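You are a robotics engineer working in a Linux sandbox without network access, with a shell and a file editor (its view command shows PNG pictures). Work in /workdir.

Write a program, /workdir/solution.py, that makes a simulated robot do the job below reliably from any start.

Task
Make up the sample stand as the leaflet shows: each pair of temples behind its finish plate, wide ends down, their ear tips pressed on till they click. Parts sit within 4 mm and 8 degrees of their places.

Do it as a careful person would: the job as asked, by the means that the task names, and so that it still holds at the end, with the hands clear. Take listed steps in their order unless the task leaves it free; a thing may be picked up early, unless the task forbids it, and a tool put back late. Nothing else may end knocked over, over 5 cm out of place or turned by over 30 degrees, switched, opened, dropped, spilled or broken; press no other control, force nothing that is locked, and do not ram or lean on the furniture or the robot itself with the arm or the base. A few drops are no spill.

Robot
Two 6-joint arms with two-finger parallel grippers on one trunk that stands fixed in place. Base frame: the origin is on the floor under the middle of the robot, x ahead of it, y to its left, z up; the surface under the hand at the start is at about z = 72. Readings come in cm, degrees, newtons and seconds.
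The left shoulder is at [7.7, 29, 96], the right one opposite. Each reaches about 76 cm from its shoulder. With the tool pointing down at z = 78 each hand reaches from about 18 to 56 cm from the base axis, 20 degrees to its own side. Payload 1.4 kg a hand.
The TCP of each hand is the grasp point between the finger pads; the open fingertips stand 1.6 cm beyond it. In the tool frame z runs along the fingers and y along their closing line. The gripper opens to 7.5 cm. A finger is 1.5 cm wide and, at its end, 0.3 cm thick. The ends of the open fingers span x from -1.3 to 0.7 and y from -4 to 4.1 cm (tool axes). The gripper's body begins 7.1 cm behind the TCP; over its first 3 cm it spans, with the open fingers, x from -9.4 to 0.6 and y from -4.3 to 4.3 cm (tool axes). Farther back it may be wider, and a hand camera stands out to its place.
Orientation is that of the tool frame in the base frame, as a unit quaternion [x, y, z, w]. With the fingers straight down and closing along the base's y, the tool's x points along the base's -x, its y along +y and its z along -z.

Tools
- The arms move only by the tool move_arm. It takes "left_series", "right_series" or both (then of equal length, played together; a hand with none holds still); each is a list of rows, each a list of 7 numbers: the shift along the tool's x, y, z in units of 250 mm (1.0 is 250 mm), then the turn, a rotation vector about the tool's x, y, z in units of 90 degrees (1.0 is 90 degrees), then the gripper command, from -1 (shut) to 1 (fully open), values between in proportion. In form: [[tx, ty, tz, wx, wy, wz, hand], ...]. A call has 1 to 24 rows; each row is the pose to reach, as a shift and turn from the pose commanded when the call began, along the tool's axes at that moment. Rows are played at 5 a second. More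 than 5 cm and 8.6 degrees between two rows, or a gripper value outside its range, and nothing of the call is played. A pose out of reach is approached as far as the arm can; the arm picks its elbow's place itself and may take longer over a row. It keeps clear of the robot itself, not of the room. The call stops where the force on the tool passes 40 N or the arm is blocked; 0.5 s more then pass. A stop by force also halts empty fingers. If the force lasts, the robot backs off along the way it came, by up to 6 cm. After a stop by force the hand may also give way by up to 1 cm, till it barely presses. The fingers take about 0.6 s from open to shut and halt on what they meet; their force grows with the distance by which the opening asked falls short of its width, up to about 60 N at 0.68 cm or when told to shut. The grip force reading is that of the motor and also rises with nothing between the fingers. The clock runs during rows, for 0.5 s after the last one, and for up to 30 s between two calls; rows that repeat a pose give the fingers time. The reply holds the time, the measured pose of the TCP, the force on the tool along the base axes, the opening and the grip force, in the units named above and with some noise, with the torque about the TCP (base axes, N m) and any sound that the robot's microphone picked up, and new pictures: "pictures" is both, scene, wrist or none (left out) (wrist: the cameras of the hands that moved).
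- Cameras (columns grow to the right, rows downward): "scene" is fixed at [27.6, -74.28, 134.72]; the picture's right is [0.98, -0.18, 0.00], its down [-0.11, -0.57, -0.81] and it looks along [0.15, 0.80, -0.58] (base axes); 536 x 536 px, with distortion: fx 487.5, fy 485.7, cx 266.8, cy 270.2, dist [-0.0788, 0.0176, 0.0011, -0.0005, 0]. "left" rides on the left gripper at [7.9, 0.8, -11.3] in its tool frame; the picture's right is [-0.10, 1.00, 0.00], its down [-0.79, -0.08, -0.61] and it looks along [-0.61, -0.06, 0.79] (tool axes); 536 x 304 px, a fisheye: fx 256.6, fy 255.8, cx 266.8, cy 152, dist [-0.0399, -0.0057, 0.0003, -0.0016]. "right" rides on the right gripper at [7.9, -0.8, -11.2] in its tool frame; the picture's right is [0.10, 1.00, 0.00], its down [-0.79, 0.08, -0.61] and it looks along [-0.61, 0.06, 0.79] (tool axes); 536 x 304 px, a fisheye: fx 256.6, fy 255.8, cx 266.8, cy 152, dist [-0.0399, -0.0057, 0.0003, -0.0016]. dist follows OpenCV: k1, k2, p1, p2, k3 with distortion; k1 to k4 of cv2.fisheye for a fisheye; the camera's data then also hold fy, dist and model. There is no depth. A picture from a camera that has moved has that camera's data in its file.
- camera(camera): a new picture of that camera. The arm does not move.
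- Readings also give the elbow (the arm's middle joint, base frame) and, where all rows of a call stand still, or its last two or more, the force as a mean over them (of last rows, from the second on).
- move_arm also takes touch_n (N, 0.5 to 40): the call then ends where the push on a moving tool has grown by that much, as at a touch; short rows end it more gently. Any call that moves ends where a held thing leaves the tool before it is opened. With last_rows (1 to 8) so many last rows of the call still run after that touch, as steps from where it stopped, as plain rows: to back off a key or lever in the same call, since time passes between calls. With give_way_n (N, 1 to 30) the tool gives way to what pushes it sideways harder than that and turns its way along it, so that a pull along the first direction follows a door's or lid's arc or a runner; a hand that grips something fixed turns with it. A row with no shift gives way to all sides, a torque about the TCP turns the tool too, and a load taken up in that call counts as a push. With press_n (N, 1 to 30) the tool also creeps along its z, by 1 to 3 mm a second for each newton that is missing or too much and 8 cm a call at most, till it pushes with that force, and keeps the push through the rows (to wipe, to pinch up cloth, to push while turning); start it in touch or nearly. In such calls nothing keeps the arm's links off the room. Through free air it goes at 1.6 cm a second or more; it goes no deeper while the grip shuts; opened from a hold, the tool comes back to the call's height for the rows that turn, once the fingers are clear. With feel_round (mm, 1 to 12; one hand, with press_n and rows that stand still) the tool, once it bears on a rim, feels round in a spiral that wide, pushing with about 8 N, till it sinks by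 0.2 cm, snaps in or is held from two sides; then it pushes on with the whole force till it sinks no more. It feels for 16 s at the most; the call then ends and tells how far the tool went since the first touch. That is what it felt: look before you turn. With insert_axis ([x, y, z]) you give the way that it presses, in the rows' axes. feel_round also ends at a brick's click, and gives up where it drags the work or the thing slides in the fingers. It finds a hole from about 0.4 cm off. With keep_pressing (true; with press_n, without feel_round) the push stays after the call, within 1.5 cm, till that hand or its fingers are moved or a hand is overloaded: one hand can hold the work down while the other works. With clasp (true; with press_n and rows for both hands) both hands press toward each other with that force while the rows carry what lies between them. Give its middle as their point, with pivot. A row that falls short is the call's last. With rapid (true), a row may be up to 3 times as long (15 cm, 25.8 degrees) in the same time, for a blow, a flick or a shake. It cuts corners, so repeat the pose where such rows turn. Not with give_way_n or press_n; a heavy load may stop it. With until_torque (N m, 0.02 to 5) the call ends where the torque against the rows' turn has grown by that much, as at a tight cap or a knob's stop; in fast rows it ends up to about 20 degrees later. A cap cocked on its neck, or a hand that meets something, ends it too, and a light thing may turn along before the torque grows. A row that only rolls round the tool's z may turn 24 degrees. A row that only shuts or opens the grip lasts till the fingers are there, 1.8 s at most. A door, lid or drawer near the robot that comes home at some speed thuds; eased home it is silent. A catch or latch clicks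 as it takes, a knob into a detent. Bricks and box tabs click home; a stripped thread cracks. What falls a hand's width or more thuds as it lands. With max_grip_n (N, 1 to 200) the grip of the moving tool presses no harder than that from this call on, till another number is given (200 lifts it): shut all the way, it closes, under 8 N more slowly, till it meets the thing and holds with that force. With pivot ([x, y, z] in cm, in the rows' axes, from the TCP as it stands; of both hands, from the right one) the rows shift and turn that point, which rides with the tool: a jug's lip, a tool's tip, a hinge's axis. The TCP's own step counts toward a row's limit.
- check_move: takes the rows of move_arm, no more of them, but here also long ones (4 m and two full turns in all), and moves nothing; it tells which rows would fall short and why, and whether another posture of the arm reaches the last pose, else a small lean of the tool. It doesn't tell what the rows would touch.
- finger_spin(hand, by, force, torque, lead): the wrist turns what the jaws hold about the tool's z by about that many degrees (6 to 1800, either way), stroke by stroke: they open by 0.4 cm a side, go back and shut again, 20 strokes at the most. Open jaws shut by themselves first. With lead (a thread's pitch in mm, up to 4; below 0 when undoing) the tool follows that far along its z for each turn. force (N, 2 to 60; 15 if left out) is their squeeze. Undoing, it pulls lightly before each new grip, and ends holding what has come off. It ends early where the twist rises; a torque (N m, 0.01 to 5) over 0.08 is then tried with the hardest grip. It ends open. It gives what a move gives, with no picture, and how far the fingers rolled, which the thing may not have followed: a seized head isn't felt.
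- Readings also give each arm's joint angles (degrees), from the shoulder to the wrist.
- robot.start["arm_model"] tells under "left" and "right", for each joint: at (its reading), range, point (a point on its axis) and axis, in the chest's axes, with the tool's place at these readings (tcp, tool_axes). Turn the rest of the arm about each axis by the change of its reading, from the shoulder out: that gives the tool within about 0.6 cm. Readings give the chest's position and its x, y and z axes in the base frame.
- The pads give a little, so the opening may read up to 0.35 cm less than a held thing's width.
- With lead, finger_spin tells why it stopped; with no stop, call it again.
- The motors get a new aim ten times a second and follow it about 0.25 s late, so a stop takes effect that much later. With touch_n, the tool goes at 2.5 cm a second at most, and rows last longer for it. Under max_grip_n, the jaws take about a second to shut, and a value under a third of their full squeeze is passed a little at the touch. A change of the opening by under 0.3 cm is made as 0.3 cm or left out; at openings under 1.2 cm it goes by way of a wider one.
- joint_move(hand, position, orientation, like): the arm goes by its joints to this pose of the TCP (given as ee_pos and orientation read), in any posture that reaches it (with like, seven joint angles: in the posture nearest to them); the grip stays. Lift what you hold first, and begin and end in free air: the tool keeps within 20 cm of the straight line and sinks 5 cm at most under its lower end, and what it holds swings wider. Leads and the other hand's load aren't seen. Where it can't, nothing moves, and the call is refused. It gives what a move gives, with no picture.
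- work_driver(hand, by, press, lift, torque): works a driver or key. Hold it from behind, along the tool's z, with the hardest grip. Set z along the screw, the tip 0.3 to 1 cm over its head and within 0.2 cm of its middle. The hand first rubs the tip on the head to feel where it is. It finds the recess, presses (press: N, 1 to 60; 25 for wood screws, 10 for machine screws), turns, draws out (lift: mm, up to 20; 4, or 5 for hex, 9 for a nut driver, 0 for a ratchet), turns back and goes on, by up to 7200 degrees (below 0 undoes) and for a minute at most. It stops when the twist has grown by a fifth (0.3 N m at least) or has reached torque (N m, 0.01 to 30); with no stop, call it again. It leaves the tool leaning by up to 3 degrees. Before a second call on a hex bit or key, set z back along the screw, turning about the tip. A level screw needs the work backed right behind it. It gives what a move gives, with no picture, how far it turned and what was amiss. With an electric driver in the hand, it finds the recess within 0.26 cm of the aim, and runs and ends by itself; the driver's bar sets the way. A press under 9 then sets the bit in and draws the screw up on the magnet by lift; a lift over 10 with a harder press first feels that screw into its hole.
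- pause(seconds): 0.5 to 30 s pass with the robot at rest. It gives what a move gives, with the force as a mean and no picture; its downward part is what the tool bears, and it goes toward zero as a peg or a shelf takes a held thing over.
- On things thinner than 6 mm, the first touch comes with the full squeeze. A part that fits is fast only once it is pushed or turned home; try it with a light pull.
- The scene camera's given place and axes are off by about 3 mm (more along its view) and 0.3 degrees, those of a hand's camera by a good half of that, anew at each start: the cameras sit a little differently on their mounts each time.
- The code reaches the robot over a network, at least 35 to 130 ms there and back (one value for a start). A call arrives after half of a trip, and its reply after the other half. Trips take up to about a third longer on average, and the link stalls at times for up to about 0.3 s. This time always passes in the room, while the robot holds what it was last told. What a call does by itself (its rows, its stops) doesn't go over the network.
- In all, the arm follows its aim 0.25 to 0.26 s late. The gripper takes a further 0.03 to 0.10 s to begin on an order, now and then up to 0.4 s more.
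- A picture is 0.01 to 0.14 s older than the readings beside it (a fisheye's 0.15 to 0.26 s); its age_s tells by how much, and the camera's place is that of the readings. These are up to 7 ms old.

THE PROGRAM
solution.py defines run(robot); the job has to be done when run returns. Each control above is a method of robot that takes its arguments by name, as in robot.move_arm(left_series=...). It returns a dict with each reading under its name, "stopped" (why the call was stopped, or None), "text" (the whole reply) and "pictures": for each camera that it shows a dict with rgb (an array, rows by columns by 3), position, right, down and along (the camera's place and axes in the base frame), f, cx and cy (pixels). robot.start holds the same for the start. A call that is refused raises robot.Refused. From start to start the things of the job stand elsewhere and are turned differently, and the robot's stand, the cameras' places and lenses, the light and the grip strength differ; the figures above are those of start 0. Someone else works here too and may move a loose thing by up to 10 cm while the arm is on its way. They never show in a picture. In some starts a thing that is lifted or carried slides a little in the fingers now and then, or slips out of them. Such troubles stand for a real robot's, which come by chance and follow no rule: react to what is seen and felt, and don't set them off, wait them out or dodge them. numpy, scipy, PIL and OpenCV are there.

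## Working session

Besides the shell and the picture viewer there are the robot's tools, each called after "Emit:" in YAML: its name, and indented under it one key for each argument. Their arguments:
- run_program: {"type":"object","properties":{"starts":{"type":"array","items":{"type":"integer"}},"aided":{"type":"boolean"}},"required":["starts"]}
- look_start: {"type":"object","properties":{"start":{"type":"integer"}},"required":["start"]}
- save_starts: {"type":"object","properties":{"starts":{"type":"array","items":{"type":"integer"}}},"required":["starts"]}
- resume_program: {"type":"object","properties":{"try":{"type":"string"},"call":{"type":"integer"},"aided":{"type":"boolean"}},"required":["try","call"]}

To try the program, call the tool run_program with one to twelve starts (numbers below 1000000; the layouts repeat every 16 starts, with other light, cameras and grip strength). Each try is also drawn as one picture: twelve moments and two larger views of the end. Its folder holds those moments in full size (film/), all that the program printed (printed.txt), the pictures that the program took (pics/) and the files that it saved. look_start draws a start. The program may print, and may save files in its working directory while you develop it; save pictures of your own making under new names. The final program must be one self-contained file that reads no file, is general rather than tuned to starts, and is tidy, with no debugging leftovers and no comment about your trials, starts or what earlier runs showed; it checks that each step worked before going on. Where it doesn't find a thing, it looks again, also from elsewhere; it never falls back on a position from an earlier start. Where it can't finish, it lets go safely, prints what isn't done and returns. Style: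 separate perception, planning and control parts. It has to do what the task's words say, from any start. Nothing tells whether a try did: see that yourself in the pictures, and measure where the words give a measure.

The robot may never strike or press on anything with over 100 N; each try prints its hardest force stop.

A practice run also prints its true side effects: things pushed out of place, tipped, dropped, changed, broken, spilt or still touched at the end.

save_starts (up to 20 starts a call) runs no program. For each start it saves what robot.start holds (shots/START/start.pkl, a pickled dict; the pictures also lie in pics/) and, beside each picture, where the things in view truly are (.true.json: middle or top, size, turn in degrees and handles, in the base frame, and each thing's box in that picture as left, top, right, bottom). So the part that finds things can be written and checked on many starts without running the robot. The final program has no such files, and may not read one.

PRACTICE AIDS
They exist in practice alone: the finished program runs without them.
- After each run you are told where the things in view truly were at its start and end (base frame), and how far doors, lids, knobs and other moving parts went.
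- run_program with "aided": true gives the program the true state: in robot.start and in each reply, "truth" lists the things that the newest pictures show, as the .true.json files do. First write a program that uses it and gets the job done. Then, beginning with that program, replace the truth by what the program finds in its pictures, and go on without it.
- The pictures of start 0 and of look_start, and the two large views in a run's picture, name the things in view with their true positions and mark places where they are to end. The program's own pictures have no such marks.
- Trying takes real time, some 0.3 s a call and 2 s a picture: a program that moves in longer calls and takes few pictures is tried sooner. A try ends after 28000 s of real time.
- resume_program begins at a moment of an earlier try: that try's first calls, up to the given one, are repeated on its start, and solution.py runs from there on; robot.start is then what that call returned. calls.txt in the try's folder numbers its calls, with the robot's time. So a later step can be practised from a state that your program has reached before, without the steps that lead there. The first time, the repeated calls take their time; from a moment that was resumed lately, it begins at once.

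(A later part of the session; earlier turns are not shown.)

```bash
cd /workdir; cat src/50_hand.py
```

```text
# ======================================================================================
# Control: what a hand can do
# ======================================================================================

HOVER = 0.45
PRESSES = (14, 18, 22)
WIGGLE = [(1.2 * np.cos(k), 1.2 * np.sin(k), -min(2 + k / 2, 5, 12 - k / 2), 0, 0, 0.15 * np.sin(1.7 * k)) for k in range(22)]
PULL_GAIN = np.array([2, 1.5, 2, 0, 0, 0.04])
HARDEST_PULL = np.array([16, 12, 3, 0, 0, 1.8])
SLIDE = np.array([0.15, 0.03, 0.15, 0.5, 3, 1])


class Hand:
    """An arm with its gripper and camera, steered by what the cameras see."""

    def __init__(self, robot, world, side):
        self.robot, self.world, self.side = robot, world, side
        self.arm, self.tool = Arm(robot, world, side), world.tools[side]
        self.other = self.load = self.grasp = None
        self.vantages = []  # from where it has watched the other hand's present load

    def picture(self):
        """A picture taken with the arm at rest."""
        eye = (forward(self.side, self.arm.joints) @ CAMERA_MOUNT[self.side])[:3, 3]
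        for _ in range(4):
            data = self.robot.camera(camera=self.side)["pictures"][self.side]
            drift, eye = np.linalg.norm(data["position"] - eye), np.array(data["position"])
            if drift < 0.075:
                break
            self.robot.pause(seconds=0.5)
        return self.world.receive(self.side, data)

    def look(self, *subjects, picture=None):
        """Improves the belief with a picture. Gives the support for the first subject, if that is in view."""
        try:
            return self.world.track(picture or self.picture(), subjects).get(subjects[0])
        except Gone:
            self.world.belief.doubt(self.tool, [0.5] * 6)
            return self.world.track(self.picture(), subjects, (30, 10, 3)).get(subjects[0])

    def expect(self, part, *others, picture=None):
        support = self.look(part, *others, picture=picture)
        if support and support.count >= 15 and support.mean < 0.1:
            raise Trouble(f"the {part} is not to be seen where it should be")

    def joints_to(self, place):
        joints = self.world.joints_to(self.side, place)
        if joint_room(joints) < 0.5:
            raise Trouble(f"the {self.side} hand does not reach that far")
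        return joints

    def way_to(self, joints):
        room, opening = Room(self.world, self.side), self.tool.opening
        alone = Room(self.world, self.side, alone=True).clearance(joints, opening, self.load)
        if room.clearance(joints, opening, self.load) < min(alone, 2.4) - 0.01:
            return None
        return route(room, self.arm.joints, joints, opening, self.load)

    def travel(self, joints):
        """Goes to joint angles through free air; the other hand makes room if it has to."""
        way = self.way_to(joints)
        if not way:
            self.other.arm.follow(self.other.way_to(PARK[self.other.side]) or [[self.other.arm.joints]])
            way = self.way_to(joints)
        if not way:
            raise Trouble(f"the {self.side} hand has no free way")
        self.arm.follow(way)

    def line(self, place, speed=1.2):
        way = line_to(self.world, self.side, self.tool.world, place)
        if not way:
            raise Trouble(f"the {self.side} hand does not reach that far")
        self.arm.follow([way], speed)

    def motions(self, joints, point):
        """How a degree at each joint shifts a point of the tool and turns the tool."""
        joints = joints + self.tool.offsets
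        return jacobian(self.side, joints, apply(forward(self.side, joints), point))

    def settle(self, place, point, within, axes=np.eye(3), tries=4):
        """Brings the tool to a pose, so that a point of it is within the given distances of its own, along axes."""
        joints = self.joints_to(place)
        motions = self.motions(joints, point)
        motions[:3] = axes.T @ motions[:3]
        self.arm.home_in(joints, motions / np.array([[*within, 2, 2, 2.5]]).T, tries)

    def back_off(self, height):
        """Rises straight up, as far as that is free and within reach."""
        room, opening = Room(self.world, self.side), self.tool.opening
        room.floor = TABLE
        least = min(room.clearance(self.arm.joints, opening), 0.5) - 0.2
        for rise in np.arange(height, 0, -1):
            way = line_to(self.world, self.side, self.tool.world, raised(self.tool.world, rise))
            if way and joint_room(way[-1]) > 3 and all(room.clearance(joints, opening) > least for joints in way):
                return self.arm.follow([way], 1.5)

    def get_clear(self, height):
        """Opens fingers that should hold nothing, and rises."""
        if self.grasp and not self.load and self.arm.opening < self.grasp.opening:
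            self.arm.set_opening(self.grasp.opening)
        self.back_off(height)
        self.arm.anchor()

    def come_down(self, place, grasp, subjects):
        """Brings the open fingers from above to a pose, which is a function of what is seen of the subjects."""
        self.grasp = grasp
        self.arm.set_opening(grasp.opening)
        self.travel(self.joints_to(raised(place(), grasp.depth + 1.2)))
        self.expect(*subjects)
        self.settle(raised(place(), grasp.depth + 0.9), PAD, (0.15, 0.15, 0.5))
        self.expect(*subjects)
        self.line(place())
        self.expect(*subjects)

    def pick(self, part, grasp):
        """Takes a part out of its seat."""
        seat = part.seat
        self.come_down(lambda: part.world @ grasp.tool, grasp, [part, *self.world.expect_changes_at(seat)])
        for _ in range(4):
            miss = np.abs(apply(inverse(part.world), apply(self.tool.world, PAD)) - apply(grasp.tool, PAD))
            if (miss < (0.15, 0.15, 0.22)).all():
                break
            self.settle(part.world @ grasp.tool, PAD, (0.08, 0.08, 0.15))
            self.expect(part)
        self.arm.set_opening(0)
        if not self.grips(grasp):
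            self.arm.set_opening(grasp.opening)
            raise Trouble(f"the fingers missed the {part}")
        self.load = part
        self.world.take_into(part, self.tool)
        self.other.vantages.clear()
        self.line(raised(self.tool.world, seat.depth + 2.1), 1)
        self.world.loosen(seat.fixture)
        self.allow_for_slide(1)
        self.expect(part)

    def straighten(self, tip, cage):
        """Brings a leaning ear tip back to its place, by closing the fingers loosely round it."""
        offset = inverse(upright_place(tip)) @ resting_place(tip) @ cage.tool
        subjects = [tip, *self.world.expect_changes_at(tip.seat)]

        def place():
            return upright_place(tip) @ offset

        self.come_down(place, cage, subjects)
        for _ in range(4):
            if abs(apply(inverse(self.tool.world) @ place(), PAD)[1]) < 0.05:
                break
            self.settle(place(), PAD, (0.3, 0.04, 0.3), place()[:3, :3])
            self.expect(*subjects)
        with contextlib.suppress(Trouble):  # a tip that slips off the fingers ends the call
            self.arm.set_opening(cage.span)
        self.arm.set_opening(cage.opening)
        self.world.stand_in(tip.parent, tip.parent.seat)
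        self.line(raised(self.tool.world, cage.depth + 1.2))

    def grips(self, grasp):
        return max(grasp.span - 0.4, 0.04) < self.tool.opening < grasp.span + 0.3

    def check_grip(self):
        if not self.grips(self.grasp):
            raise Trouble(f"the {self.lose_load()} has left the fingers")

    def lose_load(self):
        part, self.load = self.load, None
        part.local, part.parent, part.lost = part.world, None, True
        return part

    def set_aside(self):
        """Lets go of the held part on a free spot of the table."""
        joints = spot_on_table(Room(self.world, self.side, alone=True), self.load)
        if joints is None:
            raise Trouble(f"there is no room for the {self.load}")
        self.travel(joints)
        self.arm.set_opening(self.grasp.opening)
        self.lose_load()

    def allow_for_slide(self, share):
        self.check_grip()
        self.world.belief.doubt_about(self.load, self.tool.world @ pose(PAD), share * SLIDE)

    def eye_at(self, joints):
        return (self.world.tool_at(self.side, joints) @ CAMERA_MOUNT[self.side])[:3, 3]

    def vantage_on(self, points, subjects, rival, row):
        """Joint angles from which its camera sees points from another side than a rival eye, or None."""
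        return vantage(Room(self.world, self.side), points, subjects, rival, row, self.vantages)

    def watch_from(self, joints):
        """Goes to a vantage. Tells whether it got there."""
        if self.arm.opening < 7.5:
            self.arm.set_opening(7.5)
        if joints is None:
            return False
        self.vantages.append(self.eye_at(joints))
        way = self.way_to(joints)
        if way:
            self.arm.follow(way)
        return bool(way)

    def let_go(self, seat):
        self.arm.set_opening(self.grasp.opening)
        self.world.settle_into(self.load, seat)
        self.load = None
        self.world.loosen(seat.fixture)

    def leave(self, part):
        """Rises from a part that it has let go, and makes sure that this stays."""
        self.line(raised(self.tool.world, self.grasp.depth + 1.2))
        self.expect(*part.stack)

    def slide_stand(self, grip, path):
        """Takes hold of the stand and slides it through poses."""
        stand, arm = self.world.stand, self.arm
        self.world.focus = stand
        self.other.travel(PARK[self.other.side])
        arm.set_opening(7.5)
        self.travel(self.joints_to(raised(stand.world @ grip.tool, 4)))
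        for height in (1.6, 1.2):
            self.look(stand)
            self.settle(raised(stand.world @ grip.tool, height), FINGER_CORNER, (0.1, 0.1, 0.4))
        self.line(raised(stand.world @ grip.tool, -0.2), 0.7)
        try:
            arm.press(apply(self.tool.world, FINGER_CORNER), WIGGLE)
            arm.opening = 0
            arm.press(apply(self.tool.world, FINGER_CORNER), [(0, 0, -4, 0, 0, 0)] * 8)
            if abs(self.tool.opening - grip.span) > 0.5:
                raise Trouble("the fingers missed the stand")
            self.drag([place @ grip.tool for place in path], grip.span)
        finally:
            stand.found = stand.known = False
            arm.set_opening(7.5)
        self.back_off(16)

    def drag(self, places, span):
        """Takes the tool through poses against friction: it lifts a little, and pulls ever harder toward the next pose."""
        pull, stalls = np.array([0, 0, 2.5, 0, 0, 0]), 0
        while len(places) > 1:
            with contextlib.suppress(Trouble):  # a long wind-up ends the call as a blocked arm
                self.arm.play(self.arm.bearing(self.joints_to(places[1]), apply(places[1], FINGER_CORNER), [pull]), retreat=False)
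            if abs(self.tool.opening - span) > 0.5 or stalls > 10:
                raise Trouble("the stand does not follow the fingers")
            misses = np.array([np.r_[apply(place, FINGER_CORNER) + 0.25 * Z - apply(self.tool.world, FINGER_CORNER),
                                     turn_of(place @ inverse(self.tool.world))] for place in places])
            passed = np.linalg.norm(misses[:, [0, 1, 5]] / (1, 1, 5), axis=1).argmin()
            places, stalls = places[passed:], 0 if passed else stalls + 1
            pull = np.clip(pull + PULL_GAIN * misses[max(passed, 1)], -HARDEST_PULL, HARDEST_PULL)
        self.arm.rest()


class Fitting:
    """Puts a held part into a seat, watched by both hands' cameras."""

    def __init__(self, hand, seat, facing):
        self.hand, self.seat, self.facing = hand, seat, facing
        self.world, self.arm, self.part = hand.world, hand.arm, hand.load
        self.temple = seat.frame if isinstance(seat.frame, Part) else None
        self.neighbours, self.watched = [], False

    def above(self, height, offset=(0, 0)):
        """The tool's pose with the part upright and its foot at a height over the mouth."""
        foot = apply(self.seat.world, (*offset, self.seat.depth + height))
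        return pose(foot, self.seat.fixture.world[:3, :3]) @ self.facing @ inverse(self.part.local)

    @property
    def foot(self):
        """Where the part's foot is, from the middle of the mouth."""
        return apply(inverse(self.seat.world), self.part.world[:3, 3]) - self.seat.depth * Z

    def call_watcher(self):
        """Has the other hand come and watch the seat. For a temple, and after a miss, it first looks from elsewhere."""
        seat, other, world = self.seat, self.hand.other, self.world
        heights = np.linspace(-2.5, 3, 8) if self.temple else np.linspace(0.2, 3, 6)
        points = apply(seat.world, np.outer(seat.depth + heights, Z))
        vantage_across = functools.partial(other.vantage_on, points, [self.part, self.temple], row=seat.world[:3, 0])
        self.neighbours = world.expect_changes_at(seat)
        self.hand.allow_for_slide(1)
        eye = self.hand.eye_at(self.arm.joints)
        joints = vantage_across(eye)
        if joints is not None and (self.temple or other.vantages):
            world.fit(self.hand.picture(), [self.part])
            self.watched = other.watch_from(vantage_across(other.eye_at(joints)))
            if self.watched:
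                self.watch()
        if other.watch_from(joints) or other.watch_from(vantage_across(eye)):
            self.watched = True
            if self.temple:
                self.watch()

    def watch(self):
        """Looks with the other hand's camera."""
        picture = self.hand.other.picture()
        self.hand.other.look(self.part, *self.neighbours, picture=picture)
        if self.temple:
            self.world.refind(picture, self.temple)

    def look(self):
        """Looks with both cameras; the part may have slid a little."""
        self.hand.allow_for_slide(0.1)
        picture = self.hand.picture()
        self.world.fit(picture, [self.part])
        if self.watched:
            self.watch()
        self.hand.expect(self.part, *self.neighbours, picture=picture)

    def run(self):
        hand = self.hand
        hand.travel(hand.joints_to(self.above(2)))
        self.call_watcher()
        self.look()
        for scatter in (0, 0.04, 0.1):
            hand.line(self.above(HOVER + (0.7 if self.temple else 0.4)))
            self.look()
            self.hover(self.world.belief.random.normal(0, scatter, 2))
            if self.dip():
                break
            if self.foot[2] < -0.6:
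                raise Trouble(f"the {self.part} went past its place")
            hand.line(raised(hand.tool.world, 0.8 - self.foot[2]))
            if self.temple:
                self.world.stand_in(self.temple, self.temple.seat)
                self.look()
        else:
            raise Trouble(f"the {self.part} did not go in")
        if self.temple:
            self.press_on()
        else:
            self.push_home()
        hand.let_go(self.seat)
        hand.leave(self.part)

    def hover(self, offset):
        """Comes to rest over the mouth, so that lowering the shoulder alone leads into it."""
        for attempt in range(9):
            goal = self.hand.joints_to(self.above(-0.05, offset))
            motions = self.hand.motions(goal, self.part.local[:3, 3])
            goal[1] += HOVER / motions[2, 1]
            motions[:2] -= np.outer(motions[:2, 1] / motions[2, 1], motions[2])
            scale = motions / np.array([[0.06, 0.06, 0.3] + [1.5 if self.part.kind is PLATE else 2.5] * 3]).T
            if np.linalg.norm(scale @ (goal - self.arm.joints)) < 1.35 + 0.12 * attempt:
                return
            self.arm.home_in(goal, scale)
            self.look()

    def dip(self):
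        """Lowers the shoulder, and wiggles a plate that stays on the rim. Tells whether the foot went into the mouth."""
        rate = self.hand.motions(self.arm.joints, self.part.local[:3, 3])[2, 1]
        for beyond in (0.75, 1.0, 1.2):
            self.arm.follow([[self.arm.joints - np.eye(6)[1] * (self.foot[2] + beyond) / rate]])
            if self.foot[2] < -0.55:
                break
        if self.part.kind is PLATE and self.foot[2] > -0.45:
            self.arm.press(self.part.world[:3, 3], WIGGLE)
        if self.temple:
            self.world.belief.doubt(self.temple, (0, 0, 0, 1, 0.3, 0))
        self.look()
        if self.foot[2] < -0.35:
            return self.temple or np.linalg.norm(self.foot[:2]) < 0.3
        if not self.temple:
            self.world.rest_on(self.part, self.seat)
        return False

    def push_home(self):
        for beyond in (0.1, 0.6, 1.0):
            self.hand.line(self.above(-self.seat.depth - beyond), 0.7)
            self.look()
            if self.foot[2] < min(0.3 + 0.3 * beyond - self.seat.depth, -0.5):
                return
        raise Trouble(f"the {self.part} does not go home")

    def upright(self, rise):
        """The tool's pose with the held ear tip at a height over its place on an upright temple."""
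        return raised(self.temple.seat.world @ self.seat.local @ self.facing @ inverse(self.part.local), rise)

    def press_on(self):
        """Brings the temple upright by the held ear tip, and presses that on till it clicks."""
        hand, temple, tip = self.hand, self.temple, self.part
        self.arm.sounds.clear()
        hand.line(raised(hand.tool.world, min(-1.1 - self.foot[2], 0)), 0.6)
        hand.line(self.upright(0.5), 0.5)
        hand.settle(self.upright(0.4), tip.local[:3, 3], (0.1, 0.1, 0.3), tries=3)
        hand.line(self.upright(-1.1), 0.5)
        if (hand.tool.world - self.upright(0))[2, 3] < -0.5:
            raise Trouble(f"the {tip} went past its temple")
        for force in PRESSES:
            if "snap" not in "".join(self.arm.sounds):
                self.arm.press(temple.world[:3, 3], np.outer((0.3, 0.6, 1, 1, 1, 0.6, 0.2), (0, 0, -force, 0, 0, 0)))
        if "snap" not in "".join(self.arm.sounds):
            raise Trouble(f"the {tip} did not click")
```

```bash
cd /workdir; cat src/60_job.py
```

```text
# ======================================================================================
# The job
# ======================================================================================

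STEPS = [(TEMPLE, FINISHES[:2]), (TEMPLE, FINISHES[2:]), (TIP, FINISHES[:2]), (TIP, FINISHES[2:]), (PLATE, FINISHES)]
# Points of the table to look at in turn, each with the hand of its side.
OVERVIEWS = [(50, 8), (50, -6), (46, 28), (46, -22), (62, 2), (60, -22), (34, -18), (58, 30), (36, 22), (62, -4), (40, 2)]
ATTEMPTS = 14
REVIEWS = 8


class Job:
    def __init__(self, robot):
        self.robot, self.world = robot, World()
        self.hands = {side: Hand(robot, self.world, side) for side in SIDES}
        for side, hand in self.hands.items():
            hand.other = self.hands[OTHER[side]]
        self.calibrated = set()
        self.stand_left_at = np.eye(4)
        self.random = np.random.default_rng(0)

    @property
    def laden(self):
        return next((hand for hand in self.hands.values() if hand.load), None)

    def view(self, side, target, distance, swing=0):
        """A picture of a point from above; None if the hand can't get there."""
        hand, world = self.hands[side], self.world
        joints = viewpoint(Room(world, side, alone=True), target, distance, swing)
        if joints is None:
            return None
        if not hand.load and hand.arm.opening < 7.5:
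            hand.arm.set_opening(7.5)
        hand.travel(joints)
        picture = hand.picture()
        if side not in self.calibrated:
            world.calibrate_mount(picture)
            self.calibrated.add(side)
        if world.linked:
            world.track(picture, widths=(22, 8, 3))
        return picture

    def survey(self):
        """Finds the stand, the racks and the leaflet, from ever other places."""
        world = self.world
        for lap, (x, y) in itertools.product(range(3), OVERVIEWS):
            if world.linked and not world.missing and (lap or all(fixture.found for fixture in world.fixtures)):
                return
            side, linked = "left" if y > 0 else "right", world.linked
            aside = self.random.uniform(-4, 4, 2) * lap
            picture = self.view(side, np.r_[aside + (x, y), TABLE], 40 - 2 * lap, self.random.uniform(-15, 15) * lap)
            for fixture in world.fixtures if picture else ():
                if not (fixture.found and linked) and locate(world, picture, fixture):
                    fixture.seen_by += (side,)
        raise Trouble("not found: " + ", ".join(map(str, world.missing)))

    def inspect(self, rack):
        """Looks at a rack from close by, till its parts' colours are clear."""
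        side = min(SIDES, key=lambda side: np.linalg.norm(shoulder(side) - rack.world[:3, 3]))
        for farther, swing in itertools.product((0, 5), (0, 25, -25)):
            picture = self.view(side, rack.world[:3, 3] + 3 * Z, 20 + 0.8 * rack.kind.length + farther, swing)
            if picture and name_colours(self.world, picture, rack):
                return
        rack.found = False
        raise Trouble(f"the parts in the {rack} can't be made out")

    def get_bearings(self):
        world = self.world
        if world.missing or not world.linked:
            self.survey()
        for rack in world.racks.values():
            if not rack.known:
                self.inspect(rack)
                rack.known = True
        if not world.stand.known:
            for side in SIDES:
                self.view(side, world.stand.world[:3, 3] + 3 * Z, 25)
            world.stand.known = True

    def recover(self, attempt):
        """Gets both hands clear after a step that failed, and drops what may have been learnt wrongly."""
        world, afresh = self.world, attempt % 6 == 4
        for hand in self.hands.values():
            with contextlib.suppress(Trouble, self.robot.Refused):
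                hand.get_clear(14 if afresh or world.missing else 4)
                if attempt % 3 == 2 and not hand.load:
                    hand.travel(PARK[hand.side])
            world.belief.doubt(hand.tool, [0.4] * 6)
            if hand.load:
                hand.load.local = inverse(hand.grasp.tool)
                world.belief.forget(hand.load, [0.06] * 3 + [0.7] * 3)
        for part in world.parts:
            if part.seat:
                world.stand_in(part, part.seat)
        if afresh:
            world.forget_places()

    def persist(self, action):
        """Does something, and tries again from clear of the work where it fails."""
        for attempt in range(ATTEMPTS):
            try:
                if attempt:
                    self.recover(attempt)
                self.get_bearings()
                return action(attempt)
            except (Trouble, self.robot.Refused) as trouble:
                print("Trying again:", trouble)
                for fixture in getattr(trouble, "fixtures", ()):
                    fixture.found = False
        raise Trouble("too many attempts failed")

    def choose(self, options, attempt):
        """The cheapest of options that begin with their cost; chance has more of a say with each attempt."""
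        return min(options, key=lambda option: option[0] + 0.5 * attempt * self.random.random())

    def draw_up_stand(self, attempt):
        """Slides the stand to where it is handy, if it has been set down far off or turned away and can be moved."""
        moved = inverse(self.stand_left_at) @ self.world.stand.world
        if np.linalg.norm(moved[:3, 3]) < 3 and np.linalg.norm(turn_of(moved)) < 10:
            return
        for _ in range(6 - attempt):
            way = stand_move(self.world)
            if not way:
                break
            hand = self.hands[way[0].side]
            if hand.load:
                self.put_down(hand, None)
            else:
                hand.slide_stand(*way)
                self.get_bearings()
        self.stand_left_at = self.world.stand.world

    def put_down(self, hand, seat):
        """Puts a held part into its seat, or on its way there; with no seat, into any free one."""
        way = destination(self.world, hand.load, hand.grasp, seat)
        if not way:
            raise Trouble(f"the {hand.load} can't be put down as it is held")
        Fitting(hand, *way).run()

    def fill(self, seat, attempt):
        """Brings the right part into a seat. A part that keeps failing to go in is gripped anew."""
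        world = self.world
        self.draw_up_stand(attempt)
        if self.laden and attempt % 6 == 5:
            self.put_down(self.laden, None)
        for _ in range(4):
            hand = self.laden
            if not hand and world.part_in(seat):
                return
            if not hand:
                picks = picks_for(world, seat)
                if not picks:
                    raise Trouble(f"no {seat.colour} {seat.kind.name} can be brought to its place")
                _, part, grasp = self.choose(picks, attempt)
                hand = self.hands[grasp.side]
                hand.pick(part, grasp)
            self.put_down(hand, seat)
        raise Trouble(f"the {seat.colour} {seat.kind.name} does not get to its place")

    def seats_for(self, kind, finishes):
        """The seats of one step, those farthest from the rack first."""
        world = self.world
        if kind is TIP:
            seats = [tip_seat(world.part_in(seat)) for seat in self.seats_for(TEMPLE, finishes)]
        else:
            seats = [seat for seat in world.seats if seat.kind is kind and seat.colour in finishes]
        return sorted(seats, key=lambda seat: -np.linalg.norm((seat.world - world.racks[kind].world)[:2, 3]))

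    def look_over(self, seat, height, attempt):
        """Looks with both hands' cameras at what stands in a seat of the stand, up to a height."""
        world, stand = self.world, self.world.stand.world
        points, parts = apply(seat.world, np.outer(np.linspace(seat.depth, height, 8), Z)), world.expect_changes_at(seat)
        subjects, support = [part for part in parts if part.stack[-1].seat is seat], {}
        if seat.kind is PLATE:
            world.belief.doubt(*subjects, PLATE_LEAN)
        for hand in self.hands.values():
            if not attempt:
                hand.vantages.clear()
            if hand.watch_from(hand.vantage_on(points, subjects, points[0] + 20 * stand[:3, 1], stand[:3, 0])):
                for part, found in world.track(hand.picture(), parts).items():
                    support[part] = max(support.get(part, 0), found.mean)
        for part in subjects:
            if support.get(part, 1) < 0.1:
                raise Trouble(f"the {part} is not to be seen in the stand")

    def review_plate(self, seat, attempt):
        """Looks at a plate, and puts it in anew if it leans too far in its slot. Tells whether it stood well."""
        self.fill(seat, attempt)
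        self.look_over(seat, PLATE.length, attempt)
        plate = self.world.part_in(seat)
        if abs(turn_of(plate.local)[0]) < PLATE_LEAN_LIMIT:
            return True
        options = Transfers(self.world, plate).between(seat, seat)
        if options:
            grasp = self.choose(options, attempt)[1]
            self.hands[grasp.side].pick(plate, grasp)
            self.fill(seat, attempt)
        return False

    def review_temple(self, seat, attempt):
        """Looks at a finished temple, and straightens it if it leans too far in its slot. Tells whether it stood well."""
        self.look_over(seat, 13, attempt)
        tip = self.world.part_in(tip_seat(self.world.part_in(seat)))
        if abs(sway(tip)) < SWAY_LIMIT:
            return True
        options = cages_for(self.world, tip)
        if options:
            cage = self.choose(options, attempt)[1]
            self.hands[cage.side].straighten(tip, cage)
        return False

    def make_up(self):
        for hand in self.hands.values():
            hand.arm.anchor()
        self.persist(self.draw_up_stand)
        for kind, finishes in STEPS:
            for seat in self.seats_for(kind, finishes):
                self.persist(functools.partial(self.fill, seat))
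        reviews = [functools.partial(self.review_plate, seat) for seat in self.seats_for(PLATE, FINISHES)]
        reviews += [functools.partial(self.review_temple, seat) for seat in self.seats_for(TEMPLE, FINISHES)]
        for _ in range(REVIEWS):
            if all([self.persist(review) for review in reviews]):
                return
        raise Trouble("a part still leans in its slot")

    def not_done(self):
        """What is left of the job, in words."""
        world = self.world
        seats = [seat for seat in world.seats if seat.colour]
        seats += [tip_seat(part) for part in world.parts if part.kind is TEMPLE]
        return [f"{seat.colour} {seat.kind.name}" for seat in seats if not world.part_in(seat)] + ["the final check"]

    def withdraw(self):
        """Puts away what a hand still holds, and gets both hands clear of the work."""
        with contextlib.suppress(Trouble):
            self.persist(lambda attempt: self.laden and self.put_down(self.laden, None))
        for hand in sorted(self.hands.values(), key=lambda hand: not hand.load):
            with contextlib.suppress(Trouble, self.robot.Refused):
                if hand.load:
                    hand.set_aside()
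                hand.get_clear(4)
                hand.travel(PARK[hand.side])


def run(robot):
    job = Job(robot)
    try:
        job.make_up()
    except Trouble as trouble:
        print("Giving up:", trouble)
        print("Not done:", ", ".join(job.not_done()))
    job.withdraw()
```

```bash
cd /workdir; cat src/20_vision.py
```

```text
# ======================================================================================
# Perception: pictures, shapes and their edges
# ======================================================================================

CAMERA_MOUNT = {"left": pose((7.90, 0.77, -11.24), turn((-28.46, -31.38, 91.79))),
                "right": pose((7.90, -0.77, -11.22), turn((-30.58, -27.73, 81.12)))}
OPPONENTS = np.array([[1 / 3, 1, 0], [1 / 3, -1, -1], [1 / 3, 0, 1]], np.float32)


class Picture:
    """A hand camera's picture with its fisheye lens. Colours are given as logarithms: brightness, redness and blueness."""

    def __init__(self, name, data):
        self.name = name
        self.rgb = np.asarray(data["rgb"])
        u, _, v = np.linalg.svd(np.column_stack([data["right"], data["down"], data["along"]]))
        self.stated_pose = pose(data["position"], u @ v)
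        self.focal = np.array([data["f"], data["fy"]])
        self.centre = np.array([data["cx"], data["cy"]])
        self.distortion = np.array(data["dist"])
        self.smooth = cv2.GaussianBlur(self.rgb.astype(np.float32), (0, 0), 0.55)
        self.grey = np.array([4.6, 0, 0])

    def project(self, points):
        """Pixels of points given in the camera's frame."""
        radius = np.hypot(points[..., 0], points[..., 1]) + 1e-9
        angle = np.minimum(np.arctan2(radius, points[..., 2]), 1.4)
        plane = points[..., :2] * (angle * np.polyval([*self.distortion[::-1], 1], angle ** 2) / radius)[..., None]
        return plane * self.focal + self.centre

    def inside(self, pixels, margin=3):
        size = np.array(self.rgb.shape[1::-1])
        in_circle = np.linalg.norm(pixels - self.centre, axis=-1) < 1.01 * self.focal[0] - margin
        return in_circle & ((pixels >= margin) & (pixels <= size - 1 - margin)).all(-1)

    def rgb_at(self, pixels):
        flat = np.ascontiguousarray(pixels, np.float32).reshape(len(pixels), -1, 2)
        values = cv2.remap(self.smooth, flat, None, cv2.INTER_LINEAR, borderMode=cv2.BORDER_REPLICATE)
        return values.reshape(*pixels.shape[:-1], 3)

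    def colours_of(self, rgb):
        """Colours relative to the table's grey."""
        colours = np.log(rgb + 18) @ OPPONENTS
        colours[..., 0] = np.log(rgb @ OPPONENTS[:, 0] + 18)
        return colours - self.grey.astype(np.float32)

    def at(self, pixels):
        return self.colours_of(self.rgb_at(pixels))


CREASE, OUTLINE, SHAFT, END, DASH = range(5)
EDGE = np.dtype([("point", float, 3), ("along", float, 3), ("outward", float, 3), ("half", float), ("kind", int)])


def edges_of(point, along, outward, half, kind):
    edges = np.zeros(len(point), EDGE)
    edges["point"], edges["along"], edges["outward"] = point, along, outward
    edges["half"], edges["kind"] = half, kind
    return edges


class Solid:
    """A convex piece, for hiding and for clearance."""

    def __init__(self, points):
        hull = ConvexHull(points)
        self.points = hull.points[hull.vertices]
        self.planes = np.unique(hull.equations.round(5), axis=0)
        self.filling = np.array([(a + b) / 2 for a, b in itertools.combinations_with_replacement(self.points, 2)])

    def distance(self, points):
        """Never more than the true distance; below zero inside."""
        return (points @ self.planes[:, :3].T + self.planes[:, 3]).max(-1)

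    def hides(self, eye, points, margin):
        start = self.planes[:, :3] @ eye + self.planes[:, 3] - margin
        slope = (points - eye) @ self.planes[:, :3].T
        crossing = -start / np.where(np.abs(slope) < 1e-9, 1e-9, slope)
        enters = np.where(slope < 0, crossing, 0).max(1)
        leaves = np.where(slope >= 0, crossing, 1).min(1)
        return np.maximum(enters, 0) < np.minimum(leaves, 1)


class Prism:
    """A y-z outline (counter-clockwise) drawn along x. Its pieces are the corners of each convex part."""

    def __init__(self, outline, length, pieces=None, spacing=0.35, padding=0):
        ring = np.array([(0, y, z) for y, z in outline], float)
        normals = unit(np.cross(np.roll(ring, -1, 0) - ring, X))
        half = X * length / 2
        self.solids = [Solid(np.vstack([ring[piece] - half, ring[piece] + half])) for piece in pieces or [slice(None)]]
        lines, surface = [], []
        for i, (a, b) in enumerate(zip(ring, np.roll(ring, -1, 0))):
            lines += [(a - half, a + half, normals[i - 1], normals[i]),
                      (a - half, b - half, -X, normals[i]), (a + half, b + half, X, normals[i])]
            rows, columns = (2 + int(span / (2.5 * spacing)) for span in (np.linalg.norm(b - a), length))
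            if normals[i, 2] > -0.5:
                surface += [np.linspace(p - half, p + half, columns) for p in np.linspace(a, b, rows)]
        self.spheres = np.pad(np.vstack(surface), ((0, 0), (0, 1)), constant_values=padding)
        rows = []
        for a, b, first, second in lines:
            count = max(1, int(np.linalg.norm(b - a) / spacing))
            rows += [(a + (b - a) * (k + 0.5) / count, unit(b - a), first, second) for k in range(count)]
        self.samples = np.array(rows)

    def edges(self, eye):
        point, along, first, second = np.moveaxis(self.samples, 1, 0)
        sight = unit(eye - point)
        facing = np.column_stack([(sight * first).sum(1), (sight * second).sum(1)])
        kind = np.where(facing.min(1) > 0, CREASE, OUTLINE)
        return edges_of(point, along, first + second, 0, kind)[facing.max(1) > 0]


def block(length, depth, height, foot=0.0, spacing=0.35):
    back = depth / 2
    return Prism([(-back, foot), (back, foot), (back, height), (-back, height)], length, spacing=spacing)


class Rod:
    """A slim part along z, given by rows of height, half width and half thickness."""

    def __init__(self, sections, squareness):
        self.sections = np.array(sections, float)
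        angle = np.radians(np.arange(0, 360, 15))
        ring = np.column_stack([np.cos(angle), np.sin(angle)])
        self.ring = np.sign(ring) * np.abs(ring) ** (2 / squareness)
        self.points = np.array([(a * x, b * y, z) for z, a, b in sections for x, y in self.ring])
        self.solids = [Solid(corners(self.points.min(0), self.points.max(0)))]
        z, half = self.sections.T[:2]
        heights = np.linspace(0.2, z[-1] - 0.3, int(z[-1] / 0.5))
        self.spheres = np.column_stack([heights[:, None] * Z, np.interp(heights, z, half)])

    def edges(self, eye):
        z, a, b = self.sections.T
        heights = np.arange(0.3, z[-1] - 0.45, 0.25)
        across = unit(np.cross(Z, eye))
        radii = np.column_stack([np.interp(heights, z, a), np.interp(heights, z, b)])
        half = ((radii * across[:2]) @ self.ring.T).max(1)
        found = [edges_of(heights[:, None] * Z, Z, across, half, SHAFT)]
        for height, way, width in ((0, -Z, half[0]), (z[-1], Z, half[-1])):
            outward = unit(np.cross(np.cross(height * Z - eye, way), height * Z - eye))
            point = self.points[np.argmax(self.points @ outward)]
            found.append(edges_of([point - (point @ across) * across], across, outward, width, END))
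        return np.concatenate(found)


class Dashes:
    """Short slots along x in a top. Each shows as a dark dash near its front rim, and gives two edges: across and along."""

    solids = []

    def __init__(self, middles):
        self.middles = np.reshape(middles, (-1, 3))

    def edges(self, eye):
        across = unit(np.cross(self.middles - eye, X))
        sight = self.middles - 0.11 * np.sign(across[:, 2:]) * across - eye
        points = eye + sight * (self.middles - eye)[:, 2:] / sight[:, 2:]
        return np.column_stack([edges_of(points, X, across, 0, DASH), edges_of(points, across, X, 0.4, DASH)]).ravel()


class OpenFingers:
    """The outline of the fully open fingers, as their own camera sees it."""

    solids = []

    def __init__(self):
        inner = [(-0.55, 3.72, 1.6), (-5.3, 4.12, -3)]
        outer = [(0.6, 4.02, 1.6), (0.6, 4.2, 0.3), (0.6, 4.5, -0.9), (0.6, 5.31, -3)]
        found = []
        for side, (line, way) in itertools.product((1, -1), ((inner, -1), (outer, 1))):
            line = np.array(line) * (1, side, 1)
            for a, b in zip(line, line[1:]):
                points = np.linspace(a, b, int(np.linalg.norm(b - a) / 0.25))[1:]
                found.append(edges_of(points, unit(b - a), way * side * Y, 0, OUTLINE))
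        self.outline = np.concatenate(found)

    def edges(self, eye):
        return self.outline


# Shades of each colour: brightness, redness and blueness against the table's grey, then the spread of each.
# Metal also mirrors the stand, and pales in glare.
COLOURS = {
    "grey": [(0.3, 0, 0, 0.6, 0.07, 0.07)],
    "white": [(0.75, 0.02, 0, 0.22, 0.07, 0.07)],
    "tan": [(0.1, 0.14, -0.19, 0.6, 0.06, 0.08)],
    "gold": [(0.1, 0.23, -0.66, 0.5, 0.08, 0.2), (0.9, 0.02, -0.4, 0.2, 0.07, 0.17)],
    "nickel": [(0.35, 0.03, -0.01, 0.5, 0.05, 0.05), (0.3, 0.1, -0.12, 0.15, 0.03, 0.03)],
    "copper": [(-0.05, 0.54, -0.32, 0.5, 0.15, 0.12), (0.75, 0.3, -0.28, 0.2, 0.12, 0.1)],
    "black": [(-0.95, 0.03, 0.05, 0.33, 0.08, 0.08)],
    "brown": [(-0.45, 0.43, -0.2, 0.42, 0.14, 0.13)],
    "blue": [(-0.1, -0.36, 0.6, 0.5, 0.15, 0.16)],
    "green": [(-0.4, -0.68, -0.37, 0.45, 0.22, 0.13)],
    "red": [(-0.15, 1.08, -0.02, 0.45, 0.2, 0.1)],
}


def likeness(colours, name):
    """From 0 to 1: how well colours fit the named one."""
    if name not in COLOURS:
        return np.ones(colours.shape[:-1])
    misfit = np.min([(((colours - shade[:3]) / shade[3:]) ** 2).sum(-1) for shade in COLOURS[name]], 0)
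    return 1 / (1 + misfit ** 2 / 25)


PROFILE_STEP = 0.5
CANDIDATES = 4


def edge_candidates(picture, pixels, normals, half, kind, colour, reach):
    """Searches along each normal. Gives the shifts (pixels) of the likeliest edges and their worth."""
    pad = 14
    shifts = np.arange(-np.ceil(reach.max()) - pad, np.ceil(reach.max()) + pad + 0.1, PROFILE_STEP)
    tangents = normals[:, ::-1] * (1, -1)
    line = pixels[:, None] + shifts[:, None] * normals[:, None]

    def beside(distance):
        return picture.rgb_at(line + (distance * tangents)[:, None])

    def moved(values, distance):
        steps = np.round(np.broadcast_to(distance, len(values)) / PROFILE_STEP).astype(int)
        index = np.clip(np.arange(len(shifts)) + steps[:, None], 0, len(shifts) - 1)
        return values[np.arange(len(values))[:, None], index]

    smear = np.where(kind == END, 0.3 * half, 1.2)[:, None]
    rgb = (beside(-smear) + beside(0 * smear) + beside(smear)) / 3
    profile = picture.colours_of(rgb)
    change = moved(profile, -1) - moved(profile, 1)
    strength = np.linalg.norm(change, axis=2)
    slope = np.linalg.norm((moved(rgb, -1) - moved(rgb, 1)) @ OPPONENTS, axis=2)  # logarithms would shift edges to the dark
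    alike = likeness(profile, colour)
    if (kind >= SHAFT).any():
        width = np.maximum(half, 1.2)
        rising, falling = -moved(change, -width), moved(change, width)
        closed = (unit(rising) * unit(falling)).sum(2)
        flanks = np.stack([profile - picture.colours_of(beside(way * (half + 2.5)[:, None])) for way in (1, -1)])
        ridge = np.linalg.norm(flanks, axis=3).min(0)
        within, beyond = (sum(moved(ridge, way * d) for d in (1.5, 3, 4.5)) / 3 for way in (-1, 1))
        shaft = (kind == SHAFT)[:, None]
        ground = (moved(rgb, -half - 2) + moved(rgb, half + 2)) / 2
        cover = np.clip(np.tanh(0.85 * half), 0.45, 1)[:, None, None]  # blur mixes a thin shaft with its ground
        unmixed = likeness(picture.colours_of(np.maximum(ground + (rgb - ground) / cover, 0).astype(np.float32)), colour)
        trust = np.where(shaft, np.maximum(alike, unmixed) * np.clip(1.2 + closed, 0.2, 1),
                         moved(alike, -2.5) * np.clip(1.3 - 1.3 * beyond / (within + 1e-3), 0, 1))
        strength, slope = (np.where(shaft, np.sqrt(moved(one, -width) * moved(one, width)), one) for one in (strength, slope))
    else:
        trust = np.maximum(moved(alike, -2), moved(alike, -1.5))
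        if colour == "grey":
            differs = np.where(change[..., 0] > 0, 1, 0.5) * (0.3 + 0.7 * moved(alike, 2))
        else:
            differs = np.where(moved(alike, 2.5) <= trust, 1, 0.4)
        trust = trust * np.where((kind == OUTLINE)[:, None], differs, 0.7)
    before, after = moved(slope, -PROFILE_STEP), moved(slope, PROFILE_STEP)
    peak = (slope >= before) & (slope > after) & (np.abs(shifts) <= reach[:, None])
    worth = peak * trust * strength ** 2 / (strength ** 2 + 0.06 ** 2)
    exact = shifts + PROFILE_STEP * np.clip((before - after) / (2 * (before - 2 * slope + after) - 1e-9), -1, 1)
    best = np.argsort(-worth, axis=1)[:, :CANDIDATES]
    return np.take_along_axis(exact, best, 1), np.take_along_axis(worth, best, 1)


def dash_candidates(picture, pixels, normals, half, kind, colour, reach):
    """Searches around each dark dash. Gives the same as edge_candidates."""
    shifts, worth = np.zeros((2, len(pixels), CANDIDATES))
    for first in range(0, len(pixels), 2):
        pair = slice(first, first + 2)
        length = int(half[first + 1] / PROFILE_STEP) + 1
        sizes = (reach[pair] / PROFILE_STEP).astype(int)
        steps = np.meshgrid(*(np.arange(-size, size + 1) for size in sizes + (6, length + 6)), indexing="ij")
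        grid = PROFILE_STEP * np.stack(steps, -1)
        light = picture.at(pixels[first] + grid @ normals[pair])[..., 0]
        dark = np.minimum(light[:-12], light[12:]) - light[6:-6]
        inner, outer = (cv2.blur(dark, (width, 1)) for width in (2 * length + 1, 5))
        beyond = np.maximum(np.roll(outer, length + 4, 1), np.roll(outer, -length - 4, 1))
        response = (inner - np.maximum(beyond, 0))[:, length + 6:-length - 6]
        peaks = np.maximum(response, 0) * (response == cv2.dilate(response, np.ones((5, 5))))
        best = np.argsort(-peaks, axis=None)[:CANDIDATES]
        shifts[pair] = grid[6:-6, length + 6:-length - 6].reshape(-1, 2)[best].T
        worth[pair] = peaks.flat[best] ** 2 / (peaks.flat[best] ** 2 + 0.04 ** 2)
    return shifts, worth


def best_shift(model, shifts, worth, noise, random):
    """Finds z, a priori standard normal, for which model @ z meets the most candidates.

    Gives z and the weight that each edge has in it.
    """
    def votes(z, blur):
        gaps = shifts - (z @ model.T)[..., None]
        return worth * np.exp(-0.5 * (gaps / blur) ** 2)

    def score(z, blur):
        return (votes(z, blur).max(-1) / noise ** 2).sum(-1) - 0.5 * (z ** 2).sum(-1)

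    size = model.shape[1]
    spread = np.sqrt((model ** 2).sum(1).mean())
    blurs = np.geomspace(max(0.3 * spread, 1.2), 0.6, 7)
    starts = np.zeros((1, size))
    if spread > 1:
        trials = 1.3 * random.standard_normal((int(min(1500, 150 * spread)), size))
        scores = np.concatenate([score(batch, blurs[0]) for batch in np.array_split(trials, 10)])
        starts = np.vstack([starts, trials[np.argsort(-scores)[:12]]])
    z = starts
    for blur in np.repeat(blurs, 2):
        vote = votes(z, blur)
        total = vote.sum(-1) + 1e-12
        weight = total / (total + 0.25) / noise ** 2 / max(1, blur) ** 2
        aim = (vote * shifts).sum(-1) / total
        normal = np.eye(size) + (model.T * weight[:, None]) @ model
        z = np.linalg.solve(normal, ((weight * aim) @ model)[..., None])[..., 0]
    best = np.argmax(score(z, 0.8))
    return z[best], weight[best], votes(z[best], 0.8).max(-1)
```

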